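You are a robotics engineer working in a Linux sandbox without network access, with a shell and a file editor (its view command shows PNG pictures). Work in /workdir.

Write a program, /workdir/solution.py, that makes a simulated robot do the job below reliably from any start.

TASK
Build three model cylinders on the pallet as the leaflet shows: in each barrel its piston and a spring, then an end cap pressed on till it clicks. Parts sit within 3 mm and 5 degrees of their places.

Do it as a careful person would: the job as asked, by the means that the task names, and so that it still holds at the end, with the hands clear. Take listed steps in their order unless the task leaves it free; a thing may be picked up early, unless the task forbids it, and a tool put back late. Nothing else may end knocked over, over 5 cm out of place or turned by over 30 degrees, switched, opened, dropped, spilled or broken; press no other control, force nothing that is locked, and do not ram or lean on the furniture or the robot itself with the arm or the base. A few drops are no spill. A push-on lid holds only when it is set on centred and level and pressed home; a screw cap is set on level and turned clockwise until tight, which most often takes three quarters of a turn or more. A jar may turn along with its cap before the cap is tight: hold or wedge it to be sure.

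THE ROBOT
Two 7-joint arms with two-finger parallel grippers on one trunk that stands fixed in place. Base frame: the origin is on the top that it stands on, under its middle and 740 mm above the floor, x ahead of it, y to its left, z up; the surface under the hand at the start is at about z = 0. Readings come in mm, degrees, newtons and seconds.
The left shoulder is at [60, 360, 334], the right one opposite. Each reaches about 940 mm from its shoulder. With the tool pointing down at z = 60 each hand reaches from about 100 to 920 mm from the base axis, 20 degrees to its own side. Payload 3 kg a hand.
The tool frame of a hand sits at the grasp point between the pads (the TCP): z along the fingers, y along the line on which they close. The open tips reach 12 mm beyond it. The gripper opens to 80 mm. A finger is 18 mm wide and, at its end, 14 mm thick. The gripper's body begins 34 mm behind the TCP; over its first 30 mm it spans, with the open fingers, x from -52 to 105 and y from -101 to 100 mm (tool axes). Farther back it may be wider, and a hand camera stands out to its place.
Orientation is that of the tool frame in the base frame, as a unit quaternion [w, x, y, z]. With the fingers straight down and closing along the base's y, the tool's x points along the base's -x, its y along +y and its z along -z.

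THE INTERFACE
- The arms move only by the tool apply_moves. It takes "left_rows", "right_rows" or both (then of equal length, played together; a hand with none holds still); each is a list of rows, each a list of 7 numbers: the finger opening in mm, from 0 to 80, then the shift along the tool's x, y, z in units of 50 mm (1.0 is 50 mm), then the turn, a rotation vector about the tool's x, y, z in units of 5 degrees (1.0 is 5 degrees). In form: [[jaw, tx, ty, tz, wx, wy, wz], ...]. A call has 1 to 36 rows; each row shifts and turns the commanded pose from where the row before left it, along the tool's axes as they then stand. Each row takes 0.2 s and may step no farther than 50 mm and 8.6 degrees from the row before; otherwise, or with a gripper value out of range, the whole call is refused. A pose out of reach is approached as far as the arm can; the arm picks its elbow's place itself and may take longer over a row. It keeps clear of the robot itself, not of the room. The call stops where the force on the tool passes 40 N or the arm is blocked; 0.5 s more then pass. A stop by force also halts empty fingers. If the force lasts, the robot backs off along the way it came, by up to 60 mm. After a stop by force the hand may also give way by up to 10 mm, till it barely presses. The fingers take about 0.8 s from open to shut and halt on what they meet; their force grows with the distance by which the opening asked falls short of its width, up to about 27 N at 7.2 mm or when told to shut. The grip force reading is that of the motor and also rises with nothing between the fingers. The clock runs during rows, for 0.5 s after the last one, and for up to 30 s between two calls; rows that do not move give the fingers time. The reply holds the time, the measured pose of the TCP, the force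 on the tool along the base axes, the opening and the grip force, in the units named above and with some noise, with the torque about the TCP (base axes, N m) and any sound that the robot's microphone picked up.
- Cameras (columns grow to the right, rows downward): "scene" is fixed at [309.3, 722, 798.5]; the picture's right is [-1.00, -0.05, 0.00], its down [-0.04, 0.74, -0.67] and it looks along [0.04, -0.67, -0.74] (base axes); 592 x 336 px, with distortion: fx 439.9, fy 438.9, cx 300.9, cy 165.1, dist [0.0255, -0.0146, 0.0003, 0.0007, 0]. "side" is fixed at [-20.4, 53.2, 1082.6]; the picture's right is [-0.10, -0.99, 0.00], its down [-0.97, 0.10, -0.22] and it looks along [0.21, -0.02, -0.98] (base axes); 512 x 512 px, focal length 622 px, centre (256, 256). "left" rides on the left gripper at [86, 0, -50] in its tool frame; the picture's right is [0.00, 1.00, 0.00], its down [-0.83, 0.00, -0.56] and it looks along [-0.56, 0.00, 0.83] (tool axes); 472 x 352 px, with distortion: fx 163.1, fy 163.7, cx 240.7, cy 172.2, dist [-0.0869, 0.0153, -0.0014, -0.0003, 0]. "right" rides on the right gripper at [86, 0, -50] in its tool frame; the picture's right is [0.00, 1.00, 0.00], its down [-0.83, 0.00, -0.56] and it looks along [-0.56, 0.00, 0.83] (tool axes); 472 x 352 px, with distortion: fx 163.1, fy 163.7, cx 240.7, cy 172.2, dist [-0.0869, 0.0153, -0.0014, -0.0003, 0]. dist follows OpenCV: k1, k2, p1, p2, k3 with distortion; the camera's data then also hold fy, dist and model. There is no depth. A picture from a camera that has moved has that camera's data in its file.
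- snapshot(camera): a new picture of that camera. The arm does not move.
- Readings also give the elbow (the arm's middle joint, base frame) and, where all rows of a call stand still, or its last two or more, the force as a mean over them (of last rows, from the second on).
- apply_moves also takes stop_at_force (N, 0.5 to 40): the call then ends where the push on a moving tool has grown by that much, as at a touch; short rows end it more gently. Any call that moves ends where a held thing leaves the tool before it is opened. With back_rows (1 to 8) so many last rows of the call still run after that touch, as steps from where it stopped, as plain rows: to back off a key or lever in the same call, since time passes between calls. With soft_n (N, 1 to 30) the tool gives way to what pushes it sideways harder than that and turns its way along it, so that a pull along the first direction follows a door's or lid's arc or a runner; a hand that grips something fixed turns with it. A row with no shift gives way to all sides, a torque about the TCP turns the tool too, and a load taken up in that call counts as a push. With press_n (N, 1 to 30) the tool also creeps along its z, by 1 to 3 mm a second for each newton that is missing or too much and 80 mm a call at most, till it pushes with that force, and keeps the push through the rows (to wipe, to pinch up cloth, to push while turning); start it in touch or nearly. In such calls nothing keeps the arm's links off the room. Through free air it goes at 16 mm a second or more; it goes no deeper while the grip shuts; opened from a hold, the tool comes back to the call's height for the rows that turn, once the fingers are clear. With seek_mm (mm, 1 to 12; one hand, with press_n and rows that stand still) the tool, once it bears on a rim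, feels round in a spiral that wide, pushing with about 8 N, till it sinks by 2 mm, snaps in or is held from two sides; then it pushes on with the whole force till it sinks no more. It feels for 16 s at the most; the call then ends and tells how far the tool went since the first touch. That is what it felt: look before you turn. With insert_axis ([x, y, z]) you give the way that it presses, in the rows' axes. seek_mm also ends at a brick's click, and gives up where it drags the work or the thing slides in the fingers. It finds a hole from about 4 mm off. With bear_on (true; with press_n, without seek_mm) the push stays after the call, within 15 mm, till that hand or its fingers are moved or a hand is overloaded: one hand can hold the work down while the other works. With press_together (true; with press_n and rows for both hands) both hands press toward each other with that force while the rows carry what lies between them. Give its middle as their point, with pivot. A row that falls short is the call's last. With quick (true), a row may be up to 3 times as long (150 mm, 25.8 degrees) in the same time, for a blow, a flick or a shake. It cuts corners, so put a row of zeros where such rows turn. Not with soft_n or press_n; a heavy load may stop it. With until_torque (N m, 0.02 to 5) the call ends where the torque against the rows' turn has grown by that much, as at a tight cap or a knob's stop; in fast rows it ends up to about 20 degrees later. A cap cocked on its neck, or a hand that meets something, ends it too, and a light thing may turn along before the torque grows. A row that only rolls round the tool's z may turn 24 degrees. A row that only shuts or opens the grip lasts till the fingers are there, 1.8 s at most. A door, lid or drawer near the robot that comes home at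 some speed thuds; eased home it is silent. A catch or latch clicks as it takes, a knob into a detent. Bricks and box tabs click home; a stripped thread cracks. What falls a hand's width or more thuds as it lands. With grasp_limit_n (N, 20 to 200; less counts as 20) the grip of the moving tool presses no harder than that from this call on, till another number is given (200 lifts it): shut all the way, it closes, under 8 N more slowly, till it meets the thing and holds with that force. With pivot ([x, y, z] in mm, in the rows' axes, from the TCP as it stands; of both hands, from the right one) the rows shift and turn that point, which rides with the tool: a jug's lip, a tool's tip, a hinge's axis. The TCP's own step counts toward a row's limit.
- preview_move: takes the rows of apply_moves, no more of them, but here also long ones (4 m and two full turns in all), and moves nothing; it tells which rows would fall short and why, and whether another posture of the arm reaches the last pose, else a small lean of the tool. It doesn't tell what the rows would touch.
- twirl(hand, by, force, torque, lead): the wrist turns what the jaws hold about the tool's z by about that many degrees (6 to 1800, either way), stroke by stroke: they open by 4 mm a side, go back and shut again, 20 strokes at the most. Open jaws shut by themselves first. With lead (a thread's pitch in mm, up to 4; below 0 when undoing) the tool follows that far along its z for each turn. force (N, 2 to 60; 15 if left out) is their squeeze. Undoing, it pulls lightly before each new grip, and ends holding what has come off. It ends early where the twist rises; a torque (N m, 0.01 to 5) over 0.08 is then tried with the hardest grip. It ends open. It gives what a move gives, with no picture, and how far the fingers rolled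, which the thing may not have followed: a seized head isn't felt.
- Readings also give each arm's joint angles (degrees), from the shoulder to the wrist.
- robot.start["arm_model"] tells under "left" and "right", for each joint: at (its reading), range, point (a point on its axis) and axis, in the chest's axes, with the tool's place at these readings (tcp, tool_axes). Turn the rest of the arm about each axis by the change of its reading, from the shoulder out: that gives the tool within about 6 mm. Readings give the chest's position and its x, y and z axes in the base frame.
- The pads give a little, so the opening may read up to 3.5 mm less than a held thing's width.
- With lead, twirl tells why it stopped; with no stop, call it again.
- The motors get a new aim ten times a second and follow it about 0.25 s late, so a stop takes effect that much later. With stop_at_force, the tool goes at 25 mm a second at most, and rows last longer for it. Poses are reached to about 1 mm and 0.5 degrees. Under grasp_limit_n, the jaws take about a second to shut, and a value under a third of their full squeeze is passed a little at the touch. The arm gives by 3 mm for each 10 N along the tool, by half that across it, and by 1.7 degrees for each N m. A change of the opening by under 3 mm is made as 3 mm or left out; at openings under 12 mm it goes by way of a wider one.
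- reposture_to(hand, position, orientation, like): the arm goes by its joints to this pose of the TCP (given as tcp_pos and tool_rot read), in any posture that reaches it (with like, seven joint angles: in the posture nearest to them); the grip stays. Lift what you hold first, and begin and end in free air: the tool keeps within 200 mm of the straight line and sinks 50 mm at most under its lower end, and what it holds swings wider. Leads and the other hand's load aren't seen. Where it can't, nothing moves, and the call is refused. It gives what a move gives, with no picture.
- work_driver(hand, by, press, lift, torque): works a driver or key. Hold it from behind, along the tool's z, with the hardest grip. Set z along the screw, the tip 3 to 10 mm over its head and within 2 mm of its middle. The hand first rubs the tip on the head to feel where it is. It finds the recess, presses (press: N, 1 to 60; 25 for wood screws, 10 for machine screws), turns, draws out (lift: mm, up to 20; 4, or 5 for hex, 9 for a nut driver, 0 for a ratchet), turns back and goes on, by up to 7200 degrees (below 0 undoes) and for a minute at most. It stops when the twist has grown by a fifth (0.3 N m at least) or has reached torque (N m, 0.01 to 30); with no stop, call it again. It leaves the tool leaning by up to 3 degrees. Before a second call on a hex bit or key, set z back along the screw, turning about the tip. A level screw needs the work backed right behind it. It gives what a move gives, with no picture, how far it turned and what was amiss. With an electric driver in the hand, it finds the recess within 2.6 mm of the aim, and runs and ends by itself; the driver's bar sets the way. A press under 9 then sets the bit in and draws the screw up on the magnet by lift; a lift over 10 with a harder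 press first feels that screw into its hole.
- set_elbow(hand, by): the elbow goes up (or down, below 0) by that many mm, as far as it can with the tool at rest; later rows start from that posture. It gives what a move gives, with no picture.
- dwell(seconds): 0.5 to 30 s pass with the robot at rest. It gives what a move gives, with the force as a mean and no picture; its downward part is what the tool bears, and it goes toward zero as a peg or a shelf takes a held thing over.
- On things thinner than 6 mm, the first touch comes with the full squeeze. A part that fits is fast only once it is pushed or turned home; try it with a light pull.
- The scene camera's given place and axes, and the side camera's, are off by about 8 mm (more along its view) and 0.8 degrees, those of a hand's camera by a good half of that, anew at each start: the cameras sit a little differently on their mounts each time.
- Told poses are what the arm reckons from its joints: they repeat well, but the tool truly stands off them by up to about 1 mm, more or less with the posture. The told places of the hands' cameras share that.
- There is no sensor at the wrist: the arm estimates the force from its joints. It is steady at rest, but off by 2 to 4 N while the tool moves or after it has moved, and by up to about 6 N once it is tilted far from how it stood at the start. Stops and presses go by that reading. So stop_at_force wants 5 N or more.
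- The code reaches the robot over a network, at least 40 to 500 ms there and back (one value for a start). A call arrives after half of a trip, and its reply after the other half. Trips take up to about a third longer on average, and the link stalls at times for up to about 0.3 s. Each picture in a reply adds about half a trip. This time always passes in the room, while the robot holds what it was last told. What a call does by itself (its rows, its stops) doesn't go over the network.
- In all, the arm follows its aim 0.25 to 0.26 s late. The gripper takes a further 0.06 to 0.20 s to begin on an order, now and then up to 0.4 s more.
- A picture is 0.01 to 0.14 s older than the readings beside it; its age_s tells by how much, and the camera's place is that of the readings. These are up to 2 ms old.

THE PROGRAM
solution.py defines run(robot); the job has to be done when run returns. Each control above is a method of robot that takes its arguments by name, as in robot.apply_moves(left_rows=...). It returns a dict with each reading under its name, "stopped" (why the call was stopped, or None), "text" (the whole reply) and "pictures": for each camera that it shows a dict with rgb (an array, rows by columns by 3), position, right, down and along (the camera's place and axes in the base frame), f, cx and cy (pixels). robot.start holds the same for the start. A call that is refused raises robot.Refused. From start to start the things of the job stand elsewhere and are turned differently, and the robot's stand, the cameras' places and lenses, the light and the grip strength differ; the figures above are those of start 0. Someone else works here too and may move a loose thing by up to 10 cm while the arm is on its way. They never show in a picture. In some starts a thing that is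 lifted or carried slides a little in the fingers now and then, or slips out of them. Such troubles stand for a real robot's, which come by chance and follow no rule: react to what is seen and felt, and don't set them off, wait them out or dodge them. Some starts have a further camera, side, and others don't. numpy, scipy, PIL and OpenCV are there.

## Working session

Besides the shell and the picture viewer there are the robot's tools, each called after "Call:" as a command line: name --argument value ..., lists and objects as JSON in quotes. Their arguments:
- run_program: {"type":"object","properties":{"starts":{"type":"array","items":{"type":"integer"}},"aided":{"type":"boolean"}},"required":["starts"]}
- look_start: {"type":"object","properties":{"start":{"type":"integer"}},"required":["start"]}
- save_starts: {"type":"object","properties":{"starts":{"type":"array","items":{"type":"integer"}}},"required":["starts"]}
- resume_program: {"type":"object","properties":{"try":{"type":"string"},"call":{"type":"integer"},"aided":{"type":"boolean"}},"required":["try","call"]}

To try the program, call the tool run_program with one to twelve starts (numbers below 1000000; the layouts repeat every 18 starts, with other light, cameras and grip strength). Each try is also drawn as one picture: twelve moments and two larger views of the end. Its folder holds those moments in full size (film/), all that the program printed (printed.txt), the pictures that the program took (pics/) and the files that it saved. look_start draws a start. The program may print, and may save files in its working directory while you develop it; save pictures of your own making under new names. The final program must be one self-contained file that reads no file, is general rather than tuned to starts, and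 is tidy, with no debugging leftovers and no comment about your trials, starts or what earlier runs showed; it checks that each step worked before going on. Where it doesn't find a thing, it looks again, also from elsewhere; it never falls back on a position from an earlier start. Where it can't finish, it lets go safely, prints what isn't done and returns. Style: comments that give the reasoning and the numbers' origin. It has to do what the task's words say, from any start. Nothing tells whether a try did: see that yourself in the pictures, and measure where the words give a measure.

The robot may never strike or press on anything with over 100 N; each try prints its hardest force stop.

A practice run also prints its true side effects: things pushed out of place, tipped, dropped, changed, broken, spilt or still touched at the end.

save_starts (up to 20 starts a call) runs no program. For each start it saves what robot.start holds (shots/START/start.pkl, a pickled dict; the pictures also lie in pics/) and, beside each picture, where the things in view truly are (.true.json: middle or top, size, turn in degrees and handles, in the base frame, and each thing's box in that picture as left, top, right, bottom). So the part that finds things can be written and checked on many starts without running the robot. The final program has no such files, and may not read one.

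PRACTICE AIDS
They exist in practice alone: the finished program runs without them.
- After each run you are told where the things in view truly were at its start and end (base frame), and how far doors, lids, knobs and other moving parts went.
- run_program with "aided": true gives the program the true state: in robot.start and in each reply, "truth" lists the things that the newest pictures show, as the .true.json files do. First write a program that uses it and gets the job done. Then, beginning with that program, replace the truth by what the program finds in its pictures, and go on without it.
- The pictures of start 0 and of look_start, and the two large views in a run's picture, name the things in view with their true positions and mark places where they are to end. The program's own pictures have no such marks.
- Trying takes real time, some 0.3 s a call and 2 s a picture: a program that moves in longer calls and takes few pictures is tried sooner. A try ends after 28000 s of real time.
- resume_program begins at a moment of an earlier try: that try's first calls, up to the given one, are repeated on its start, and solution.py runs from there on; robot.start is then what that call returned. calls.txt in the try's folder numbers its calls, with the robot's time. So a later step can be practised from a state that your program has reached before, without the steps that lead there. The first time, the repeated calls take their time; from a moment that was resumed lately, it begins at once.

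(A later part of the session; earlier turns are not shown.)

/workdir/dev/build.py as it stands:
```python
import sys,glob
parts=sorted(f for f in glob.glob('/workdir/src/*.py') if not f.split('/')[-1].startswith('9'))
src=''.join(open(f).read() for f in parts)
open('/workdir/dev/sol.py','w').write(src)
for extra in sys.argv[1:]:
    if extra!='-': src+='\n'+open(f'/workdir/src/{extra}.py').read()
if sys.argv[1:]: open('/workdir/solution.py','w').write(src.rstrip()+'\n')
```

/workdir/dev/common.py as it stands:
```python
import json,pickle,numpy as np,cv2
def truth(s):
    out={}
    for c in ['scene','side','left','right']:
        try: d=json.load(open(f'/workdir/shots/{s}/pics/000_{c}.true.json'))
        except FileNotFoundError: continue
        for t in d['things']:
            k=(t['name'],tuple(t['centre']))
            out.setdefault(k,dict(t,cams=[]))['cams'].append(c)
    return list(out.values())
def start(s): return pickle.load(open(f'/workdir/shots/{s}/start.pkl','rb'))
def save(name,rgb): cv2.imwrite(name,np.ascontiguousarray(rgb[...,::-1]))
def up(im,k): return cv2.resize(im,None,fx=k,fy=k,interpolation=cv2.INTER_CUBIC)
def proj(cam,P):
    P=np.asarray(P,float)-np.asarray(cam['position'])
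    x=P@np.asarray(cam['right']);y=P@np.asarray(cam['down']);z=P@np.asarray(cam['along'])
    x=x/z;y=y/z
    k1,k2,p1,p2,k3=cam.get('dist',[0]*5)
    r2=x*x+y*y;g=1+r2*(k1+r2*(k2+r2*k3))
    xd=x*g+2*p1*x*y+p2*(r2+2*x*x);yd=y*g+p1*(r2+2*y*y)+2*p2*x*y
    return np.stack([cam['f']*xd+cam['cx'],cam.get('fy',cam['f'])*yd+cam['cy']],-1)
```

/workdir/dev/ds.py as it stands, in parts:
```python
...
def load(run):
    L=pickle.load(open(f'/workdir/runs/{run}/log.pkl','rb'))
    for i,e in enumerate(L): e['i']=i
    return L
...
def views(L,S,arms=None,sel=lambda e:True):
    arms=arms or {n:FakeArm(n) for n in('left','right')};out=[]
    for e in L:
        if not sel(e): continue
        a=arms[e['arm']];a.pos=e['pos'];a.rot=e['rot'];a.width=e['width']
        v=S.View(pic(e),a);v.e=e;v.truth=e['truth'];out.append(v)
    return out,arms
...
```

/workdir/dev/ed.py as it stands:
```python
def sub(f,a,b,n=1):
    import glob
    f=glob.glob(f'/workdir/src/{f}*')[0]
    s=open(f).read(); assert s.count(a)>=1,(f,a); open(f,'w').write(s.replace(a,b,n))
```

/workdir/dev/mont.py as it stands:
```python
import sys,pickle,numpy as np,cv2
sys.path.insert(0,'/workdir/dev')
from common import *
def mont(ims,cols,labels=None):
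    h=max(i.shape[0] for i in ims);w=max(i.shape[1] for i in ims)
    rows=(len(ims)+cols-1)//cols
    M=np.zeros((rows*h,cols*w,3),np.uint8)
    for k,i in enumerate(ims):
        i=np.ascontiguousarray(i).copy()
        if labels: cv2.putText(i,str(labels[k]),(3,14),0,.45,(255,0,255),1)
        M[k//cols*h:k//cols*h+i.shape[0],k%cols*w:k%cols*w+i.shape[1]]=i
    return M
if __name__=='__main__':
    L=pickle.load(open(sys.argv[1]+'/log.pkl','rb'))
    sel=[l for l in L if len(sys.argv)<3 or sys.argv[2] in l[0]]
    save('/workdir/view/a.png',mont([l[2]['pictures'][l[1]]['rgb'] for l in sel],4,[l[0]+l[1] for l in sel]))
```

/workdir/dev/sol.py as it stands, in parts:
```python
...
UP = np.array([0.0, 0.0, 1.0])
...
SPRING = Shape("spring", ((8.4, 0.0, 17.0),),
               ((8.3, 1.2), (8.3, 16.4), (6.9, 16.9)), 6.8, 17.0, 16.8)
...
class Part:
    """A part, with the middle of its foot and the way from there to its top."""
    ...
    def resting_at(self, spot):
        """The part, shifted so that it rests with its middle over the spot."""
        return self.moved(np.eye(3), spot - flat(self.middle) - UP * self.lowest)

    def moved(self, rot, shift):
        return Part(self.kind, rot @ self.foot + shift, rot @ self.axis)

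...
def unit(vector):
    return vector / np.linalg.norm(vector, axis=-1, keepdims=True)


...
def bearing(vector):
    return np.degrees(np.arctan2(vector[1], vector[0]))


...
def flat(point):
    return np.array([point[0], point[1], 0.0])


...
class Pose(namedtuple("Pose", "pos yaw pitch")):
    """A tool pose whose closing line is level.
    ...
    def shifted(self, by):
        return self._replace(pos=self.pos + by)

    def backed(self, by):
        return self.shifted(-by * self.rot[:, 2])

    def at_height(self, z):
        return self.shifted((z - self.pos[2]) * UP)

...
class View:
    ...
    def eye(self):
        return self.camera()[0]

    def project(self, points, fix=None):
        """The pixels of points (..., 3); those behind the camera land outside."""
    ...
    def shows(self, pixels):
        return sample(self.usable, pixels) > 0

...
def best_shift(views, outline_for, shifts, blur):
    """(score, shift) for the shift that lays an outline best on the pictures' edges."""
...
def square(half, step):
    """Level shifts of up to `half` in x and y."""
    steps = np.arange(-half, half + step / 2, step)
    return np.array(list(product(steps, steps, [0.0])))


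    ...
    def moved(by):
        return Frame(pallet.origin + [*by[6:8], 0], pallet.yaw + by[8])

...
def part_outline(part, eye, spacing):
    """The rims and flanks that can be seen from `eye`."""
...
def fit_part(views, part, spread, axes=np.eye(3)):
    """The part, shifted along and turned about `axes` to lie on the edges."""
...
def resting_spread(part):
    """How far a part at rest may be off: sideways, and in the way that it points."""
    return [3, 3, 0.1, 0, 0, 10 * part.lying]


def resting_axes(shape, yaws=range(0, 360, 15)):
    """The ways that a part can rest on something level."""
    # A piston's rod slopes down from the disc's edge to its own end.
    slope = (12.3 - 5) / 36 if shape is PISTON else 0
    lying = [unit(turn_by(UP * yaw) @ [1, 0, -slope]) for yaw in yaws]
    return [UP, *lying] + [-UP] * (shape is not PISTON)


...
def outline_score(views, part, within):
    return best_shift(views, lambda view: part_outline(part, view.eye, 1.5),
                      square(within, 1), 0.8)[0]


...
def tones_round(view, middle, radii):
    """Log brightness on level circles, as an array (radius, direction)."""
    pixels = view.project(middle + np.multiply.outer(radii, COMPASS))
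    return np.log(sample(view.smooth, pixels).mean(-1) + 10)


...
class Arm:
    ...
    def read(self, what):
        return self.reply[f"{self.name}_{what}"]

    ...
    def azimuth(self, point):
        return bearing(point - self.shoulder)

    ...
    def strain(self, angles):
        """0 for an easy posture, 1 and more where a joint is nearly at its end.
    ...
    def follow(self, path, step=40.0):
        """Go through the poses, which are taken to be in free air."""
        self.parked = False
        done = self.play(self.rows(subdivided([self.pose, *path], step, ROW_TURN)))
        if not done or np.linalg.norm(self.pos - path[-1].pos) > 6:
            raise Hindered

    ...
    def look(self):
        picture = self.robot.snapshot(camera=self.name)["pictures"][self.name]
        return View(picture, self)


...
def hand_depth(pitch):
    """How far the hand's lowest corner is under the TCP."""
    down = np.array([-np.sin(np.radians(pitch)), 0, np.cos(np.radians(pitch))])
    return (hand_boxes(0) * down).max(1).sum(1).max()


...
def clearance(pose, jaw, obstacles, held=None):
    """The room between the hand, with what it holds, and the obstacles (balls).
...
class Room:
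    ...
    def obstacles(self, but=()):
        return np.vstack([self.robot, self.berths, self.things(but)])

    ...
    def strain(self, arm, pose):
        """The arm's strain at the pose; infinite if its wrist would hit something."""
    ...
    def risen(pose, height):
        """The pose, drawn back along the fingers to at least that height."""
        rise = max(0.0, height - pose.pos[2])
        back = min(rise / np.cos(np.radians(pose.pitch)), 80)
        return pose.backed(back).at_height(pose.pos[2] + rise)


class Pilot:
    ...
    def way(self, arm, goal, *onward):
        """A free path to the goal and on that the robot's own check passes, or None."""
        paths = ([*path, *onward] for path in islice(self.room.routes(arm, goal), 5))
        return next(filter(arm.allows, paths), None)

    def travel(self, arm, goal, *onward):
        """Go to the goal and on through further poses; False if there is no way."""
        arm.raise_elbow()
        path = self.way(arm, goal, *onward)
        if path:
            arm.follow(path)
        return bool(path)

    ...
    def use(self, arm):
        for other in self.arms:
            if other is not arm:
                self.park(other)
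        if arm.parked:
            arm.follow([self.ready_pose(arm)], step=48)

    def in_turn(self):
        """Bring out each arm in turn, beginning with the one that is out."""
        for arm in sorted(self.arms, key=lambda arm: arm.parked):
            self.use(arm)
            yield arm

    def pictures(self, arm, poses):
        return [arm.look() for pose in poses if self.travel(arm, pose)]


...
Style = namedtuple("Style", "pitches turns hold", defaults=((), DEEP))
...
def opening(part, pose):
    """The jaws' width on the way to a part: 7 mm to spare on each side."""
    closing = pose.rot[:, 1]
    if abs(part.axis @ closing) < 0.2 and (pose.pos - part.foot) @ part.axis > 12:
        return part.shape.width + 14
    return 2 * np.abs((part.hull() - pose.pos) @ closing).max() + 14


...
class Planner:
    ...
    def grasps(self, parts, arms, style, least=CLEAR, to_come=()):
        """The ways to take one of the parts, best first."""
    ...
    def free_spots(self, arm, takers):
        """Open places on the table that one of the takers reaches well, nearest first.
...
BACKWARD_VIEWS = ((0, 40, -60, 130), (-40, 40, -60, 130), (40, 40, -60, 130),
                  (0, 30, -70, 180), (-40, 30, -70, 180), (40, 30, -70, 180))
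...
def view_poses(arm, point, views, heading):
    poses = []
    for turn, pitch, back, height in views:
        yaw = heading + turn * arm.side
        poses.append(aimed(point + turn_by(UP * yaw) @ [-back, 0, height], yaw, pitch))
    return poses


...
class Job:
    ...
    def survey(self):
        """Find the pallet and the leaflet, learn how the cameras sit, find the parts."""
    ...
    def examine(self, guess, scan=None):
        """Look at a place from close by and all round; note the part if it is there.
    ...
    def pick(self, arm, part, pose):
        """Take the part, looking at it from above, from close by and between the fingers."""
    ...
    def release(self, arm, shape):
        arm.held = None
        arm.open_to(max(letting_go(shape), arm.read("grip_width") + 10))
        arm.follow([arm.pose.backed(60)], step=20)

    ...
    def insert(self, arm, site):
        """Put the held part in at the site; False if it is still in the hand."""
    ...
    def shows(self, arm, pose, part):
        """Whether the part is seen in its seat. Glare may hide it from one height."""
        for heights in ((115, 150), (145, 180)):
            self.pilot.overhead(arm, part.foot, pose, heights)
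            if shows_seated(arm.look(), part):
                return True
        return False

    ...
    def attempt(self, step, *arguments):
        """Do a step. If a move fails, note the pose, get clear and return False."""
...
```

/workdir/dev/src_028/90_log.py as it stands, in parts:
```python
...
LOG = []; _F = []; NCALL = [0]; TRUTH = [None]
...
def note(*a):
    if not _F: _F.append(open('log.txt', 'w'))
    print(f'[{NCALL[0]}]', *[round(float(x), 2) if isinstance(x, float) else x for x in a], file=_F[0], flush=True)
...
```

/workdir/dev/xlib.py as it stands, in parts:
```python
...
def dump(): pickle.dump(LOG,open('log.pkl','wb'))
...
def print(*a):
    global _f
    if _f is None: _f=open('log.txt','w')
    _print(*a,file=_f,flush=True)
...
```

```bash
cd /workdir; cat /tmp/cov_move.txt; for s in 1 3 8 10; do echo == $s; grep -E 'EVENT|STEP (put_down|real|examine|found)' runs/032_start$s/log.txt | sed 's/stopped in row/STOP/' | cut -c1-200; done
```

```text
10 8 spring [ 151. -306.    8.] [0. 0. 1.] rel pallet [-139. -336.] gap 244 thing 158
10 6 spring [ 142. -404.    8.] [0. 0. 1.] rel pallet [-148. -434.] gap 340 thing 137
10 7 spring [ 136. -420.    8.] [0. 0. 1.] rel pallet [-154. -450.] gap 356 thing 144
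1 5 brass piston [109. 278.  22.] [0. 0. 1.] rel pallet [-131.  198.] gap 115 thing 114
move Counter({12: 196, -1: 45, 13: 27, 15: 18, None: 4, 16: 3, 17: 3, 14: 3, 34: 1}) 438
== 1
[125] STEP found 12 view 36 worst [(2.4, 'spring')] missing {} strays []
[307] EVENT slid brass piston [-0.  -1.1 -1.7] [-0.3  0.  -1. ] err [ 0.  -1.2  1.4] tilt 15
[370] EVENT PUT BY POST spring [ 16.9 -62.7   0. ] -40 48 nip left
[444] STEP examine spring [ 17.4 -60.2   8.4] [0. 0. 1.] views 90 7 -> [ 17.4 -60.4   8.4] [-0.9  0.3  0. ] 0.4 err [-0.6  1.6 -0.6] tilt 0
[444] STEP found 6 view 92 worst [(1.8, 'spring')] missing {} strays [('spring', array([ 17.4, -60.4,   8.4]), array([-0.9,  0.3,  0. ]))]
[444] EVENT recover
[447] EVENT recover
[450] EVENT recover
[453] EVENT recover
[528] STEP examine spring [ 17.4 -59.9   8.4] [0. 0. 1.] views 108 7 -> [ 17.5 -60.2   8.4] [-0.9  0.5  0. ] 0.39 err [-0.5  1.8 -0.6] tilt 0
[528] STEP found 6 view 110 worst [(2.2, 'spring')] missing {} strays [('spring', array([ 17.5, -60.2,   8.4]), array([-0.9,  0.5,  0. ]))]
[573] EVENT STOP 10 (right hand): the held thing left the tool; the commanded pose is now th ['heard: thud']
[573] EVENT lost spring
[573] EVENT recover
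[649] STEP examine spring [ 267.3 -100.3    8.4] [0. 0. 1.] views 135 7 -> [ 266.8 -100.9    8.3] [0. 0. 1.] 0.88 err [-0.2  0.1 -0.7] tilt 0
[669] STEP examine spring [ 17.2 -59.8   8.4] [0. 0. 1.] views 142 7 -> [ 17.2 -60.    8.4] [-0.9  0.5  0. ] 0.36 err [-0.8  2.  -0.6] tilt 0
[669] STEP found 5 view 144 worst [(2.2, 'spring')] missing {} strays [('spring', array([ 17.2, -60. ,   8.4]), array([-0.9,  0.5,  0. ]))]
[701] EVENT recover
[776] STEP examine spring [ 17.4 -60.3   8.5] [0. 0. 1.] views 166 7 -> [ 17.4 -60.5   8.4] [-0.7  0.7  0. ] 0.36 err [-0.6  1.5 -0.6] tilt 0
[776] STEP found 4 view 168 worst [(1.8, 'spring')] missing {} strays [('spring', array([ 17.4, -60.5,   8.4]), array([-0.7,  0.7,  0. ]))]
[776] EVENT recover
[851] STEP examine spring [ 17.4 -60.1   8.4] [0. 0. 1.] views 184 7 -> [ 17.6 -60.5   8.4] [-0.9  0.5  0. ] 0.42 err [-0.4  1.5 -0.6] tilt 0
[851] STEP found 4 view 186 worst [(1.7, 'spring')] missing {} strays [('spring', array([ 17.6, -60.5,   8.4]), array([-0.9,  0.5,  0. ]))]
[901] EVENT PUT BY POST cap [27.6 82.   0. ] 230 -29 deep right
[986] STEP examine cap [28.8 81.9  5.8] [0. 0. 1.] views 204 6 -> [28.9 81.5  5.8] [0. 0. 1.] 1.45 err [ 0.9  0.5 -0.2] tilt 0
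[1006] STEP examine spring [ 17.4 -60.2   8.4] [0. 0. 1.] views 205 7 -> [ 17.5 -60.4   8.4] [-0.9  0.5  0. ] 0.4 err [-0.5  1.6 -0.6] tilt 0
[1006] STEP found 4 view 207 worst [(1.8, 'spring')] missing {} strays [('spring', array([ 17.5, -60.4,   8.4]), array([-0.9,  0.5,  0. ]))]
[1056] STEP put_down cap -29.33
[1165] STEP examine cap [340.  224.1   6. ] [0. 0. 1.] views 209 7 -> [342.3 225.3   5.9] [0. 0. 1.] 1.71 err [-0.7 -0.7 -0.1] tilt 0
[1291] STEP real 2432.82 cpu 517.34
== 3
[125] STEP found 12 view 36 worst [(1.0, 'spring')] missing {} strays []
[253] EVENT PUT BY POST nylon piston [ 57.8 -18.9   0. ] -30 53 nip left
[327] STEP examine nylon piston [ 57.7 -17.4  22. ] [0. 0. 1.] views 79 5 -> [ 57.2 -17.3  22.1] [0. 0. 1.] 0.74 err [-0.8  0.7  0.1] tilt 0
[327] STEP found 8 view 84 worst [(1.1, 'nylon piston')] missing {} strays []
[338] STEP put_down nylon piston 53.29
[365] STEP examine nylon piston [ 373.3 -120.7   22. ] [0. 0. 1.] views 87 7 -> [ 373.4 -121.3   22. ] [0. 0. 1.] 1.11 err [-0.6 -0.3  0. ] tilt 0
[508] EVENT PUT BY POST spring [ 53.9 -18.1   0. ] -20 53 deep left
[579] STEP examine spring [ 54.3 -17.1   8.5] [0. 0. 1.] views 137 4 -> refuted err [ 0.3  0.9 -0.5] tilt 0
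[595] STEP examine spring [ 54.4 -17.1   8.5] [0. 0. 1.] views 141 4 -> refuted err [ 0.4  0.9 -0.5] tilt 0
[656] STEP examine spring [ 54.3 -17.1   8.5] [0. 0. 1.] views 159 5 -> [ 54.4 -18.6   8.4] [0. 0. 1.] 0.49 err [ 0.4 -0.6 -0.6] tilt 0
[656] STEP found 4 view 164 worst [(1.0, 'cap')] missing {} strays []
[667] STEP put_down spring 52.86
[670] EVENT STOP 1 (left hand): the held thing left the tool; the commanded pose is now the  []
[670] EVENT lost spring
[670] EVENT recover
[738] STEP examine spring [106.1 -47.    8.5] [0. 0. 1.] views 183 4 -> [105.6 -47.4   8.5] [0. 0. 1.] 0.81 err [-0.4  0.6 -0.5] tilt 0
[738] STEP found 4 view 187 worst [(1.0, 'cap')] missing {} strays []
[952] STEP real 1600.6 cpu 230.29
== 8
[125] STEP found 12 view 36 worst [(1.1, 'spring')] missing {} strays []
[140] EVENT hindered ['attempt:2200', 'advance:2192', 'fetch:2389', 'relocate:2368', 'reach:1494']
[143] STEP put_down red barrel 52.72
[159] STEP examine red barrel [ 506.7 -293.1   16. ] [0. 0. 1.] views 39 2 -> [ 508.9 -293.5   16. ] [0. 0. 1.] 1.56 err [-0.1  0.5  0. ] tilt 0
[227] EVENT unseen silver barrel [ 283.9 -323.3   15.9] err [ 51.9 -17.3  -0.1] tilt 0
[335] STEP examine silver barrel [ 232.8 -306.4   16. ] [0. 0. 1.] views 70 4 -> [ 232.4 -306.    16. ] [-0. -0.  1.] 1.24 err [ 0.4 -0.  -0. ] tilt 0
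[335] STEP found 10 view 74 worst [(1.1, 'spring')] missing {} strays []
[593] EVENT PUT BY POST spring [ 26.9 -72.    0. ] -230 -29 nip left
[668] STEP examine spring [ 24.7 -73.6   8.5] [0. 0. 1.] views 122 7 -> [ 24.8 -73.6   8.6] [-1.   0.1  0. ] 0.55 err [-0.2 -0.6 -0.4] tilt 0
[668] STEP found 5 view 124 worst [(1.1, 'cap')] missing {} strays [('spring', array([ 24.8, -73.6,   8.6]), array([-1. ,  0.1,  0. ]))]
[688] EVENT unseen spring [ 26.1 -72.6   8.6] err [ 1.1  0.4 -0.4] tilt 0
[760] STEP examine spring [ 25.  -73.7   8.5] [0. 0. 1.] views 143 7 -> [ 25.1 -73.6   8.6] [-1.   0.1  0. ] 0.56 err [ 0.1 -0.6 -0.4] tilt 0
[760] STEP found 5 view 145 worst [(1.0, 'cap')] missing {} strays [('spring', array([ 25.1, -73.6,   8.6]), array([-1. ,  0.1,  0. ]))]
[769] EVENT unseen spring [ 27.9 -73.6   8.6] err [ 2.9 -0.6 -0.4] tilt 0
[842] STEP examine spring [ 25.  -73.6   8.5] [0. 0. 1.] views 164 7 -> [ 25.  -73.6   8.5] [-1.   0.2  0. ] 0.56 err [ 0.  -0.6 -0.5] tilt 0
[842] STEP found 5 view 166 worst [(1.1, 'cap')] missing {} strays [('spring', array([ 25. , -73.6,   8.5]), array([-1. ,  0.2,  0. ]))]
[848] EVENT unseen spring [ 25.  -73.6   8.5] err [ 0.  -0.6 -0.5] tilt 0
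[924] STEP examine spring [ 24.9 -73.6   8.5] [0. 0. 1.] views 183 7 -> [ 25.  -73.6   8.6] [-0.9  0.4  0. ] 0.6 err [ 0.  -0.6 -0.4] tilt 0
[924] STEP found 5 view 185 worst [(1.0, 'cap')] missing {} strays [('spring', array([ 25. , -73.6,   8.6]), array([-0.9,  0.4,  0. ]))]
[924] EVENT recover
[927] EVENT recover
[1002] STEP examine spring [ 25.  -73.6   8.5] [0. 0. 1.] views 201 7 -> [ 24.9 -73.6   8.6] [-1.   0.1  0. ] 0.55 err [-0.1 -0.6 -0.4] tilt 0
[1002] STEP found 5 view 203 worst [(1.0, 'cap')] missing {} strays [('spring', array([ 24.9, -73.6,   8.6]), array([-1. ,  0.1,  0. ]))]
[1028] EVENT recover
[1104] STEP examine spring [ 24.7 -73.4   8.5] [0. 0. 1.] views 225 7 -> [ 24.9 -73.4   8.6] [-0.9  0.3  0. ] 0.61 err [-0.1 -0.4 -0.4] tilt 0
[1104] STEP found 4 view 227 worst [(1.0, 'cap')] missing {} strays [('spring', array([ 24.9, -73.4,   8.6]), array([-0.9,  0.3,  0. ]))]
[1104] EVENT recover
[1180] STEP examine spring [ 25.  -73.5   8.5] [0. 0. 1.] views 243 7 -> [ 25.  -73.5   8.6] [-0.9  0.4  0. ] 0.61 err [ 0.  -0.5 -0.4] tilt 0
[1180] STEP found 4 view 245 worst [(1.0, 'cap')] missing {} strays [('spring', array([ 25. , -73.5,   8.6]), array([-0.9,  0.4,  0. ]))]
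[1306] STEP real 2407.64 cpu 383.98
== 10
[125] STEP found 12 view 36 worst [(1.5, 'nylon piston')] missing {} strays []
[146] EVENT PUT BY POST red barrel [ 57.9 -32.8   0. ] -30 48 deep left
[212] STEP examine red barrel [ 59.8 -34.9  15.8] [0. 0. 1.] views 55 4 -> [ 59.6 -34.6  15.8] [0. 0. 1.] 1.59 err [ 0.6 -0.6 -0.2] tilt 0
[212] STEP found 12 view 59 worst [(1.6, 'cap')] missing {} strays []
[227] STEP put_down red barrel 52.75
[254] STEP examine red barrel [406.7 -51.7  16. ] [0. 0. 1.] views 62 7 -> [406.8 -52.7  15.9] [0. 0. 1.] 1.7 err [-0.2  0.3 -0.1] tilt 0
[330] EVENT PUT BY POST silver barrel [ 49.3 -44.7   0. ] -40 48 deep left
[418] STEP examine silver barrel [ 50.7 -47.3  15.9] [0. 0. 1.] views 100 4 -> [ 50.2 -46.8  15.8] [-0. -0.  1.] 1.16 err [ 0.2  0.2 -0.2] tilt 0
[418] STEP found 10 view 104 worst [(1.5, 'cap')] missing {} strays []
[429] STEP put_down silver barrel 47.77
[456] STEP examine silver barrel [173.3 -51.7  16. ] [0. 0. 1.] views 107 7 -> [172.3 -51.4  15.9] [0. 0. 1.] 0.98 err [ 0.3  0.6 -0.1] tilt 0
[489] EVENT unseen brass piston [411.8  29.3  21.8] err [ -3.2 -50.7  -0.2] tilt 0
[557] STEP examine brass piston [416.2  80.2  21.8] [0. 0. 1.] views 138 5 -> [416.9  78.9  21.8] [0. 0. 1.] 1.48 err [ 1.9 -1.1 -0.2] tilt 0
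[557] STEP found 9 view 143 worst [(2.2, 'brass piston')] missing {} strays []
[622] EVENT PUT BY POST brass piston [60.1 -9.2  0. ] -10 59 shallow right
[694] STEP examine brass piston [ 60.5 -10.2  21.9] [0. 0. 1.] views 174 6 -> [59.8 -9.4 21.8] [0. 0. 1.] 1.1 err [-0.2 -0.4 -0.2] tilt 0
[694] STEP found 7 view 180 worst [(1.5, 'cap')] missing {} strays []
[705] STEP put_down brass piston 52.93
[738] STEP examine brass piston [ 373.3 -120.7   22. ] [0. 0. 1.] views 183 6 -> [ 372.7 -121.4   22. ] [0. 0. 1.] 1.44 err [-0.3 -0.4  0. ] tilt 0
[806] EVENT PUT BY POST spring [62.1 45.4  0. ] 50 42 deep right
[871] STEP examine spring [63.6 44.6  8.5] [0. 0. 1.] views 214 3 -> [63.5 45.2  8.5] [-1.   0.1  0. ] 0.52 err [ 0.5  0.2 -0.5] tilt 0
[871] STEP found 6 view 217 worst [(1.5, 'cap')] missing {} strays [('spring', array([63.5, 45.2,  8.5]), array([-1. ,  0.1,  0. ]))]
[882] EVENT unseen spring [64.9 44.4  8.5] err [ 1.9 -0.6 -0.5] tilt 0
[958] STEP examine spring [63.8 44.6  8.5] [0. 0. 1.] views 236 5 -> [64.  44.5  8.5] [0. 0. 1.] 0.93 err [ 1.  -0.5 -0.5] tilt 0
[958] STEP found 6 view 241 worst [(1.5, 'cap')] missing {} strays []
[969] STEP put_down spring 41.86
[995] STEP examine spring [340.  189.7   8.5] [0. 0. 1.] views 244 6 -> [339.3 191.1   8.5] [0. 0. 1.] 1.01 err [ 1.3 -0.9 -0.5] tilt 0
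[1069] EVENT PUT BY POST spring [ 62.3 -18.3   0. ] -20 48 deep left
[1158] STEP examine spring [ 61.9 -19.1   8.5] [0. 0. 1.] views 275 4 -> [ 62.3 -19.8   8.5] [0. 0. 1.] 0.61 err [ 1.3 -0.8 -0.5] tilt 0
[1158] STEP found 5 view 279 worst [(1.7, 'spring')] missing {} strays []
[1169] STEP put_down spring 47.84
[1196] STEP examine spring [ 306.7 -155.2    8.5] [0. 0. 1.] views 282 7 -> [ 307.2 -154.3    8.5] [0. 0. 1.] 0.97 err [ 1.2 -0.3 -0.5] tilt 0
[1257] EVENT PUT BY POST spring [52.9 20.8  0. ] 20 53 deep right
[1323] STEP examine spring [53.7 20.5  8.5] [0. 0. 1.] views 314 4 -> [53.6 21.1  8.5] [-0.9  0.3  0. ] 0.33 err [ 0.6  0.1 -0.5] tilt 0
[1323] STEP found 4 view 318 worst [(1.5, 'cap')] missing {} strays [('spring', array([53.6, 21.1,  8.5]), array([-0.9,  0.3,  0. ]))]
[1343] STEP put_down spring 143.02
[1370] STEP examine spring [ 340.  -155.2    8.4] [0.3 1.  0. ] views 321 7 -> [ 337.7 -155.1    8.5] [0. 0. 1.] 1.02 err [ 0.7 -0.1 -0.5] tilt 0
[1588] STEP real 2699.42 cpu 419.04
```

```bash
cd /workdir/dev && cat > t_sp5.py <<'E'
from ds import *
import sol as S
from sol import *
ims=[];labs=[]
for run,idx,c in(('032_start1',[90,91],(18,-62)),('032_start8',[122,123],(25,-73)),('032_start10',[214,215,216],(63,45)),('032_start10',[236,237,238,239,240],(63,45)),('032_start10',[314,315,316,317],(53,21)),('032_start3',[137,138,139,140],(54,-18))):
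    L=load(run);V,arms=views([L[i] for i in idx],S)
    for v in V:
        v.arm.lens_fix=v.e['fix'];m=np.array([*c,8.5]);p=v.project(m);k=7
        im=up((255*(np.clip(v.rgb,0,255)/255)**.7).astype(np.uint8),k);q=(p*k).astype(int);im=cv2.copyMakeBorder(im,150,150,150,150,0)
        ims.append(im[q[1]:q[1]+300,q[0]:q[0]+300]);d=v.eye-m
        labs.append(f"{v.e['i']} {np.degrees(np.arccos(unit(d)[2])):.0f}deg {np.linalg.norm(d):.0f} b{bearing(d):.0f}")
save('../view/a.png',mont(ims,5,labs))
E
python3 t_sp5.py; cat t_sp4.py; ls -la spr*.pkl
```

```text
import sys; sys.path.insert(0,'/workdir/dev')
from ds import *
import sol as S
D=pickle.load(open('/workdir/dev/spr.pkl','rb'))
def score(es,mid):
    V=[]
    for e in es:
        (v,),arms=views([e],S); v.arm.lens_fix=e['fix']
        if v.shows(v.project(mid)): V.append(v)
    tones = np.array([S.tones_round(view, mid, [1.0, 2.5, 4.0, 7.7]) for view in V])
    c,s=np.median(tones[:, 3] - tones[:, 1]), tones[:, :3].std((1, 2)).min()
    return round(float(c),2),round(float(s),2),round(float(c-2*s),2)
print([score(D[k][4],D[k][2]) for k in list(range(8,21))+list(range(54,80))])
for r,idx in (('019_start21',range(110,115)),('023_start53',range(340,346))):
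    L=load(r); es=[L[i] for i in idx]
    mid=np.array([t['centre'] for t in es[0]['truth'] if 'spring' in t['name'] and t['tilt']==90][0],float)
    print(r,score(es,mid),[score([e],mid) for e in es])
    for e in es: e['pic']['rgb']=cv2.GaussianBlur(rgb(e),(0,0),0.9)
    print('blurred',score(es,mid))
-rw-r--r-- 1 agent agent 99441379 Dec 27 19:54 spr.pkl
-rw-r--r-- 1 agent agent  2041878 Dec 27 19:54 spr2.pkl
```

View /workdir/view/a.png

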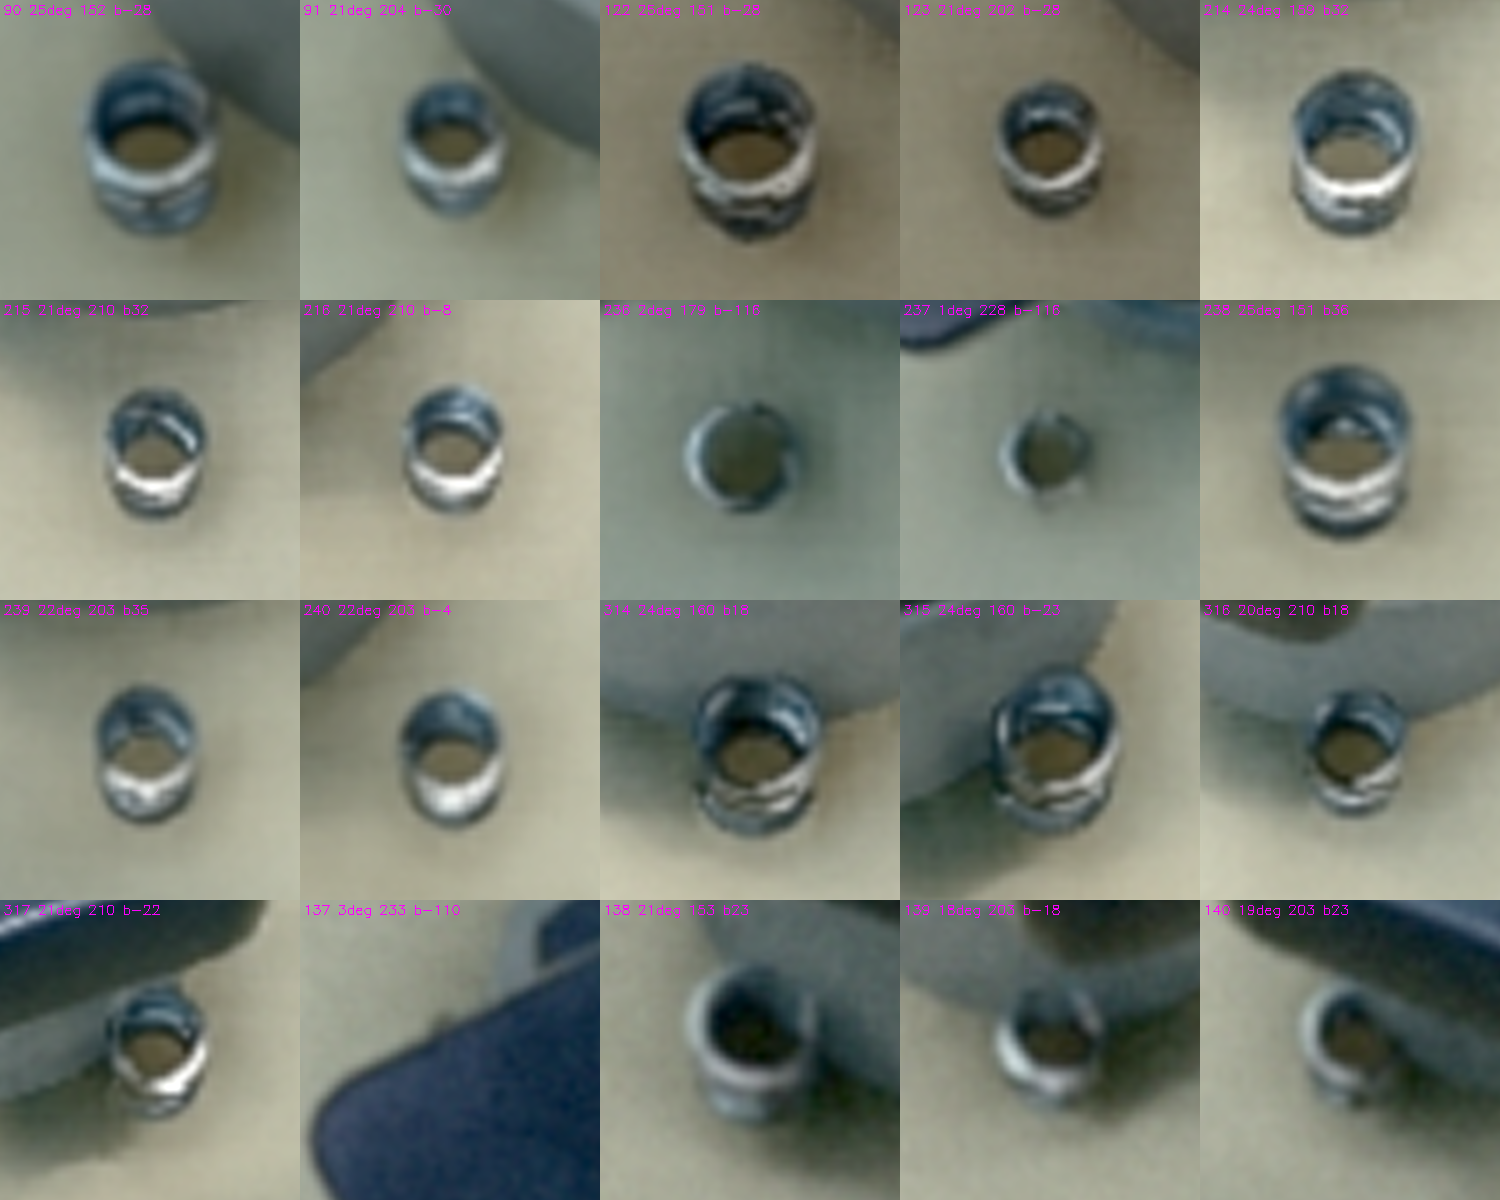

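```bash
cd /workdir/dev && cat > t_sp6.py <<'E'
from ds import *
import sol as S,glob,re
from sol import *
out=[]
for d in sorted(glob.glob('/workdir/runs/*/log.txt')):
    run=d.split('/')[-2];txt=open(d).read()
    M=re.findall(r'STEP examine spring (\[.*?\]) \[.*?\] views (\d+) (\d+)',txt)
    if not M: continue
    try: L=load(run)
    except Exception as e: continue
    for c,i,n in M:
        c=np.array(c.strip('[]').split(),float);es=[e for e in L[int(i):int(i)+int(n)] if e['tag']=='examine']
        T=[t for e in es for t in e['truth'] or [] if 'spring' in t['name'] and np.linalg.norm(c-t['centre'])<12]
        if T and es: out.append((run,int(i),np.array(T[0]['centre'],float),T[0]['tilt'],[{k:e[k] for k in('arm','pic','pos','rot','width','fix','i')}|{'truth':None} for e in es]))
pickle.dump(out,open('spr3.pkl','wb'));print(len(out),Counter((o[3],o[2][2]) for o in out))
D=pickle.load(open('spr.pkl','rb'));print(len(D),[ (k,D[k][:4],len(D[k][4])) for k in (0,8,21,54)])
E
python3 t_sp6.py; cat t_sp3.py | head -30
```

```text
67 Counter({(0, np.float64(9.0)): 66, (90, np.float64(8.0)): 1})
80 [(0, ('020_start26', 289, array([243.2,  73.9,  47.6]), array([-0.9, -0.5,  0. ])), 7), (8, ('020_start28', 132, array([ 189. , -338.6,    8.5]), array([0., 0., 1.])), 3), (21, ('020_start30', 125, array([ 256.8, -114.7,   22.4]), array([-0.8,  0.6,  0. ])), 5), (54, ('021_start28', 86, array([ 374.4, -329.2,    8.5]), array([0., 0., 1.])), 5)]
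import sys,glob,re; sys.path.insert(0,'/workdir/dev')
from ds import *
import sol as S
out=[]
for f in sorted(glob.glob('/workdir/runs/0[12]*/log.pkl')):
    r=f.split('/')[-2]
    try: L=load(r)
    except Exception: continue
    for e in L:
        if not isinstance(e,dict) or 'fix' not in e or not np.any(e['fix']) or not e.get('truth'): continue
        for t in e['truth']:
            if t['name']!='return spring' or t['centre'][2]>11: continue
            mid=np.array(t['centre'],float); d=np.array(e['pic']['position'])-mid
            if np.linalg.norm(d)>260 or S.unit(d)[2]<np.cos(np.radians(28)): continue
            (v,),arms=views([e],S); v.arm.lens_fix=e['fix']
            if not v.shows(v.project(mid+20*S.COMPASS)).all(): continue
            if t['tilt']<10:
                p=S.Part('spring',S.flat(mid)); sc,sh=S.best_shift([v],lambda v:S.part_outline(p,v.eye,1.5),S.square(3,.5),.8); mid=p.middle+sh
            tn=S.tones_round(v,mid,[2.0,7.7])
            pts=mid+np.array([q for q in S.square(4,.5) if np.linalg.norm(q)<=4])
            g=np.log(S.sample(v.rgb,v.project(pts)).mean(-1)+10)
            c=v.project(mid).astype(int)
            out.append((r,e['i'],t['tilt'],np.degrees(np.arccos(S.unit(d)[2])),np.linalg.norm(d),np.median(tn[1]-tn[0]),g.std(),np.percentile(g,75)-np.percentile(g,25),v.rgb[max(0,c[1]-16):c[1]+16,max(0,c[0]-16):c[0]+16].astype(np.uint8)))
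pickle.dump(out,open('/workdir/dev/spr2.pkl','wb'))
for name,sel in (('standing',lambda o:o[2]<10),('lying',lambda o:o[2]>60)):
    for lo,hi in ((0,10),(10,20),(20,28)):
        A=np.array([o[5:8] for o in out if sel(o) and lo<=o[3]<hi])
        if len(A): print(name,lo,hi,len(A),*[np.percentile(A[:,k],[0,5,50,95,100]) for k in range(3)])
print(set(o[0] for o in out if o[2]>60))
```

```bash
cd /workdir/dev && cat > t_sp7.py <<'E'
from ds import *
import sol as S
from sol import *
D=pickle.load(open('spr3.pkl','rb'))
for r,idx in (('019_start21',range(110,115)),):
    L=load(r); es=[L[i] for i in idx]
    D.append((r,idx[0],np.array([t['centre'] for t in es[0]['truth'] if 'spring' in t['name'] and t['tilt']==90][0],float),90,es))
rows=[]
for run,i,c,tilt,es in D:
    V=[]
    for e in es:
        (v,),arms=views([e],S); v.arm.lens_fix=e['fix']
        if v.shows(v.project(c)) and not(run=='032_start3' and e['i']==137): V.append(v)
    def fit(axis):
        p=Part('spring',flat(c),axis).resting_at(flat(c));sc,sh=best_shift(V,lambda v:part_outline(p,v.eye,1.5),square(3,1),.8)
        p=fit_part(V,p.moved(np.eye(3),sh),resting_spread(p));return outline_score(V,p,0),p
    su,pu=fit(UP);sl,pl=max((fit(a) for a in resting_axes(SPRING,range(0,180,15))[1:-1]),key=first)
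    m=(pu if su>sl else pl).middle
    tones=np.array([tones_round(v,m,[1.0,2.0,2.5,4.0,7.7]) for v in V])
    coil=np.median(tones[:,4]-tones[:,2]);st=tones[:,[0,2,3]].std((1,2)).min();st2=tones[:,:3].std((1,2))
    # a standing spring's top coil, where it is projected
    top=np.array([tones_round(v,flat(m)+16.4*UP,[7.7]) for v in V])
    rows.append((tilt,run,i,len(V),su,sl,coil,st,st2.min(),np.median(st2),np.median(top[:,0]-tones[:,1])))
for r in sorted(rows,key=lambda r:(-r[0],r[4]-r[5]))[:30]: print(*[round(float(x),2) if isinstance(x,(float,np.floating)) else x for x in r])
A=np.array([r[4:] for r in rows if r[0]==0]);print(np.percentile(A,[0,5,50,95,100],axis=0))
E
python3 t_sp7.py
```

```text
90 019_start21 110 5 0.53 0.72 0.08 0.16 0.1 0.24 0.12
90 023_start53 340 6 0.57 0.74 -0.01 0.14 0.13 0.22 0.03
0 032_start1 205 3 0.5 0.43 0.05 0.06 0.03 0.12 0.34
0 032_start3 141 4 0.32 0.18 0.3 0.04 0.02 0.09 0.58
0 032_start3 137 3 0.42 0.25 0.58 0.16 0.04 0.08 0.9
0 032_start1 166 2 0.66 0.47 0.19 0.3 0.13 0.16 0.51
0 032_start1 108 2 0.68 0.49 0.18 0.34 0.17 0.17 0.57
0 032_start3 159 5 0.45 0.26 0.7 0.27 0.08 0.13 0.88
0 032_start1 184 2 0.67 0.47 0.19 0.35 0.16 0.18 0.49
0 032_start1 90 2 0.7 0.5 0.1 0.35 0.16 0.16 0.49
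0 032_start8 143 2 0.89 0.68 0.18 0.25 0.03 0.04 0.56
0 032_start10 314 4 0.56 0.35 0.36 0.24 0.06 0.06 0.33
0 032_start1 142 2 0.64 0.42 0.23 0.33 0.13 0.17 0.51
0 032_start8 201 2 0.89 0.67 0.21 0.3 0.06 0.08 0.5
0 032_start8 122 2 0.86 0.63 0.26 0.28 0.04 0.06 0.6
0 032_start8 164 2 0.87 0.62 0.3 0.28 0.05 0.06 0.55
0 032_start8 183 2 0.9 0.65 0.11 0.29 0.06 0.07 0.5
0 032_start8 243 2 0.91 0.65 0.28 0.26 0.03 0.05 0.54
0 032_start8 225 2 0.89 0.63 0.13 0.29 0.05 0.06 0.55
0 023_start45 172 5 0.72 0.42 0.69 0.2 0.06 0.08 0.81
0 032_start10 275 4 0.57 0.28 0.33 0.05 0.04 0.14 0.72
0 023_start44 158 7 0.7 0.37 0.44 0.06 0.03 0.06 0.66
0 023_start53 55 7 0.7 0.37 0.88 0.04 0.02 0.07 0.94
0 032_start3 183 4 0.74 0.38 1.01 0.13 0.08 0.12 1.09
0 032_start10 214 3 0.85 0.49 0.1 0.24 0.04 0.05 0.27
0 023_start53 107 7 0.73 0.36 0.91 0.04 0.04 0.06 1.02
0 023_start53 133 7 0.77 0.4 0.96 0.15 0.04 0.08 0.98
0 023_start53 185 7 0.76 0.39 1.01 0.09 0.04 0.07 1.01
0 023_start46 110 5 0.78 0.4 0.77 0.23 0.06 0.11 1.07
0 023_start47 227 7 0.77 0.38 1.19 0.11 0.06 0.1 1.53
[[0.32 0.18 0.05 0.02 0.01 0.01 0.17]
 [0.52 0.29 0.11 0.02 0.01 0.02 0.35]
 [0.86 0.44 0.43 0.06 0.03 0.06 0.63]
 [1.11 0.64 1.01 0.33 0.13 0.16 1.18]
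 [1.16 0.68 1.19 0.35 0.17 0.18 1.53]]
```

```bash
cd /workdir && cat > /tmp/e.py <<'E'
import sys;sys.path.insert(0,'dev')
from ed import sub
sub('50','''BACKWARD_VIEWS = ((0, 40, -60, 130), (-40, 40, -60, 130), (40, 40, -60, 130),
                  (0, 30, -70, 180), (-40, 30, -70, 180), (40, 30, -70, 180))
''','''BACKWARD_VIEWS = [(turn, *view) for view in ((40, -55, 130), (30, -70, 175))
                  for turn in range(-75, 76, 25)]
''')
E
python3 /tmp/e.py
cat > src/93_exp.py <<'E'
def _lay(robot):
    job = Job(robot); job.survey(); room = job.room; pilot = job.pilot; job.begun = True
    rng = np.random.default_rng(1)
    def lay(part):
        for arm, _, pose in job.planner.grasps([part], sorted(job.arms, key=lambda a: a.parked), Style((-29,)))[:4]:
            pilot.use(arm); arm.jaw = opening(part, pose)
            if not pilot.way(arm, pose.backed(70), pose, room.risen(pose, 150)): continue
            job.pick(arm, part, pose)
            if not arm.held: return
            spots = job.planner.free_spots(arm, [arm])
            for spot in spots[:30]:
                goal = Pose(spot + UP * (hand_depth(55) + 2.5), arm.azimuth(spot) + rng.uniform(-150, 150), 55.)
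                if min(clearance(goal.backed(b), 40, room.obstacles(), arm.held) for b in (0, 60)) > 10 and room.strain(arm, goal) < 0.5 and pilot.travel(arm, goal.shifted(40 * UP), goal): break
            job.release(arm, SPRING); arm.follow([arm.pose.at_height(220)]); arm.follow([arm.pose._replace(pitch=15)]); arm.look()
            T = [t for t in robot.truth if 'spring' in t['name'] and not any(np.linalg.norm(p.middle - t['centre']) < 8 for p in room.loose)]
            if not T: return
            note('EVENT laid', T[0]['centre'], T[0]['tilt'])
            g = Part('spring', flat(T[0]['centre']))
            job.examine(g)
            for other in pilot.in_turn():
                n = len(LOG); pilot.pictures(other, view_poses(other, g.middle + 10 * UP, BACKWARD_VIEWS[1::2], bearing(g.middle)))
                for e in LOG[n:]: e.update(tag='back', part=('spring', g.middle))
                if len(LOG) > n + 1: break
            return
    for part in [p for p in room.loose if p.kind == 'spring']: job.attempt(lay, part)
_run = _lay
E
python3 dev/build.py 90_log 93_exp
```

```text
(no output)
```

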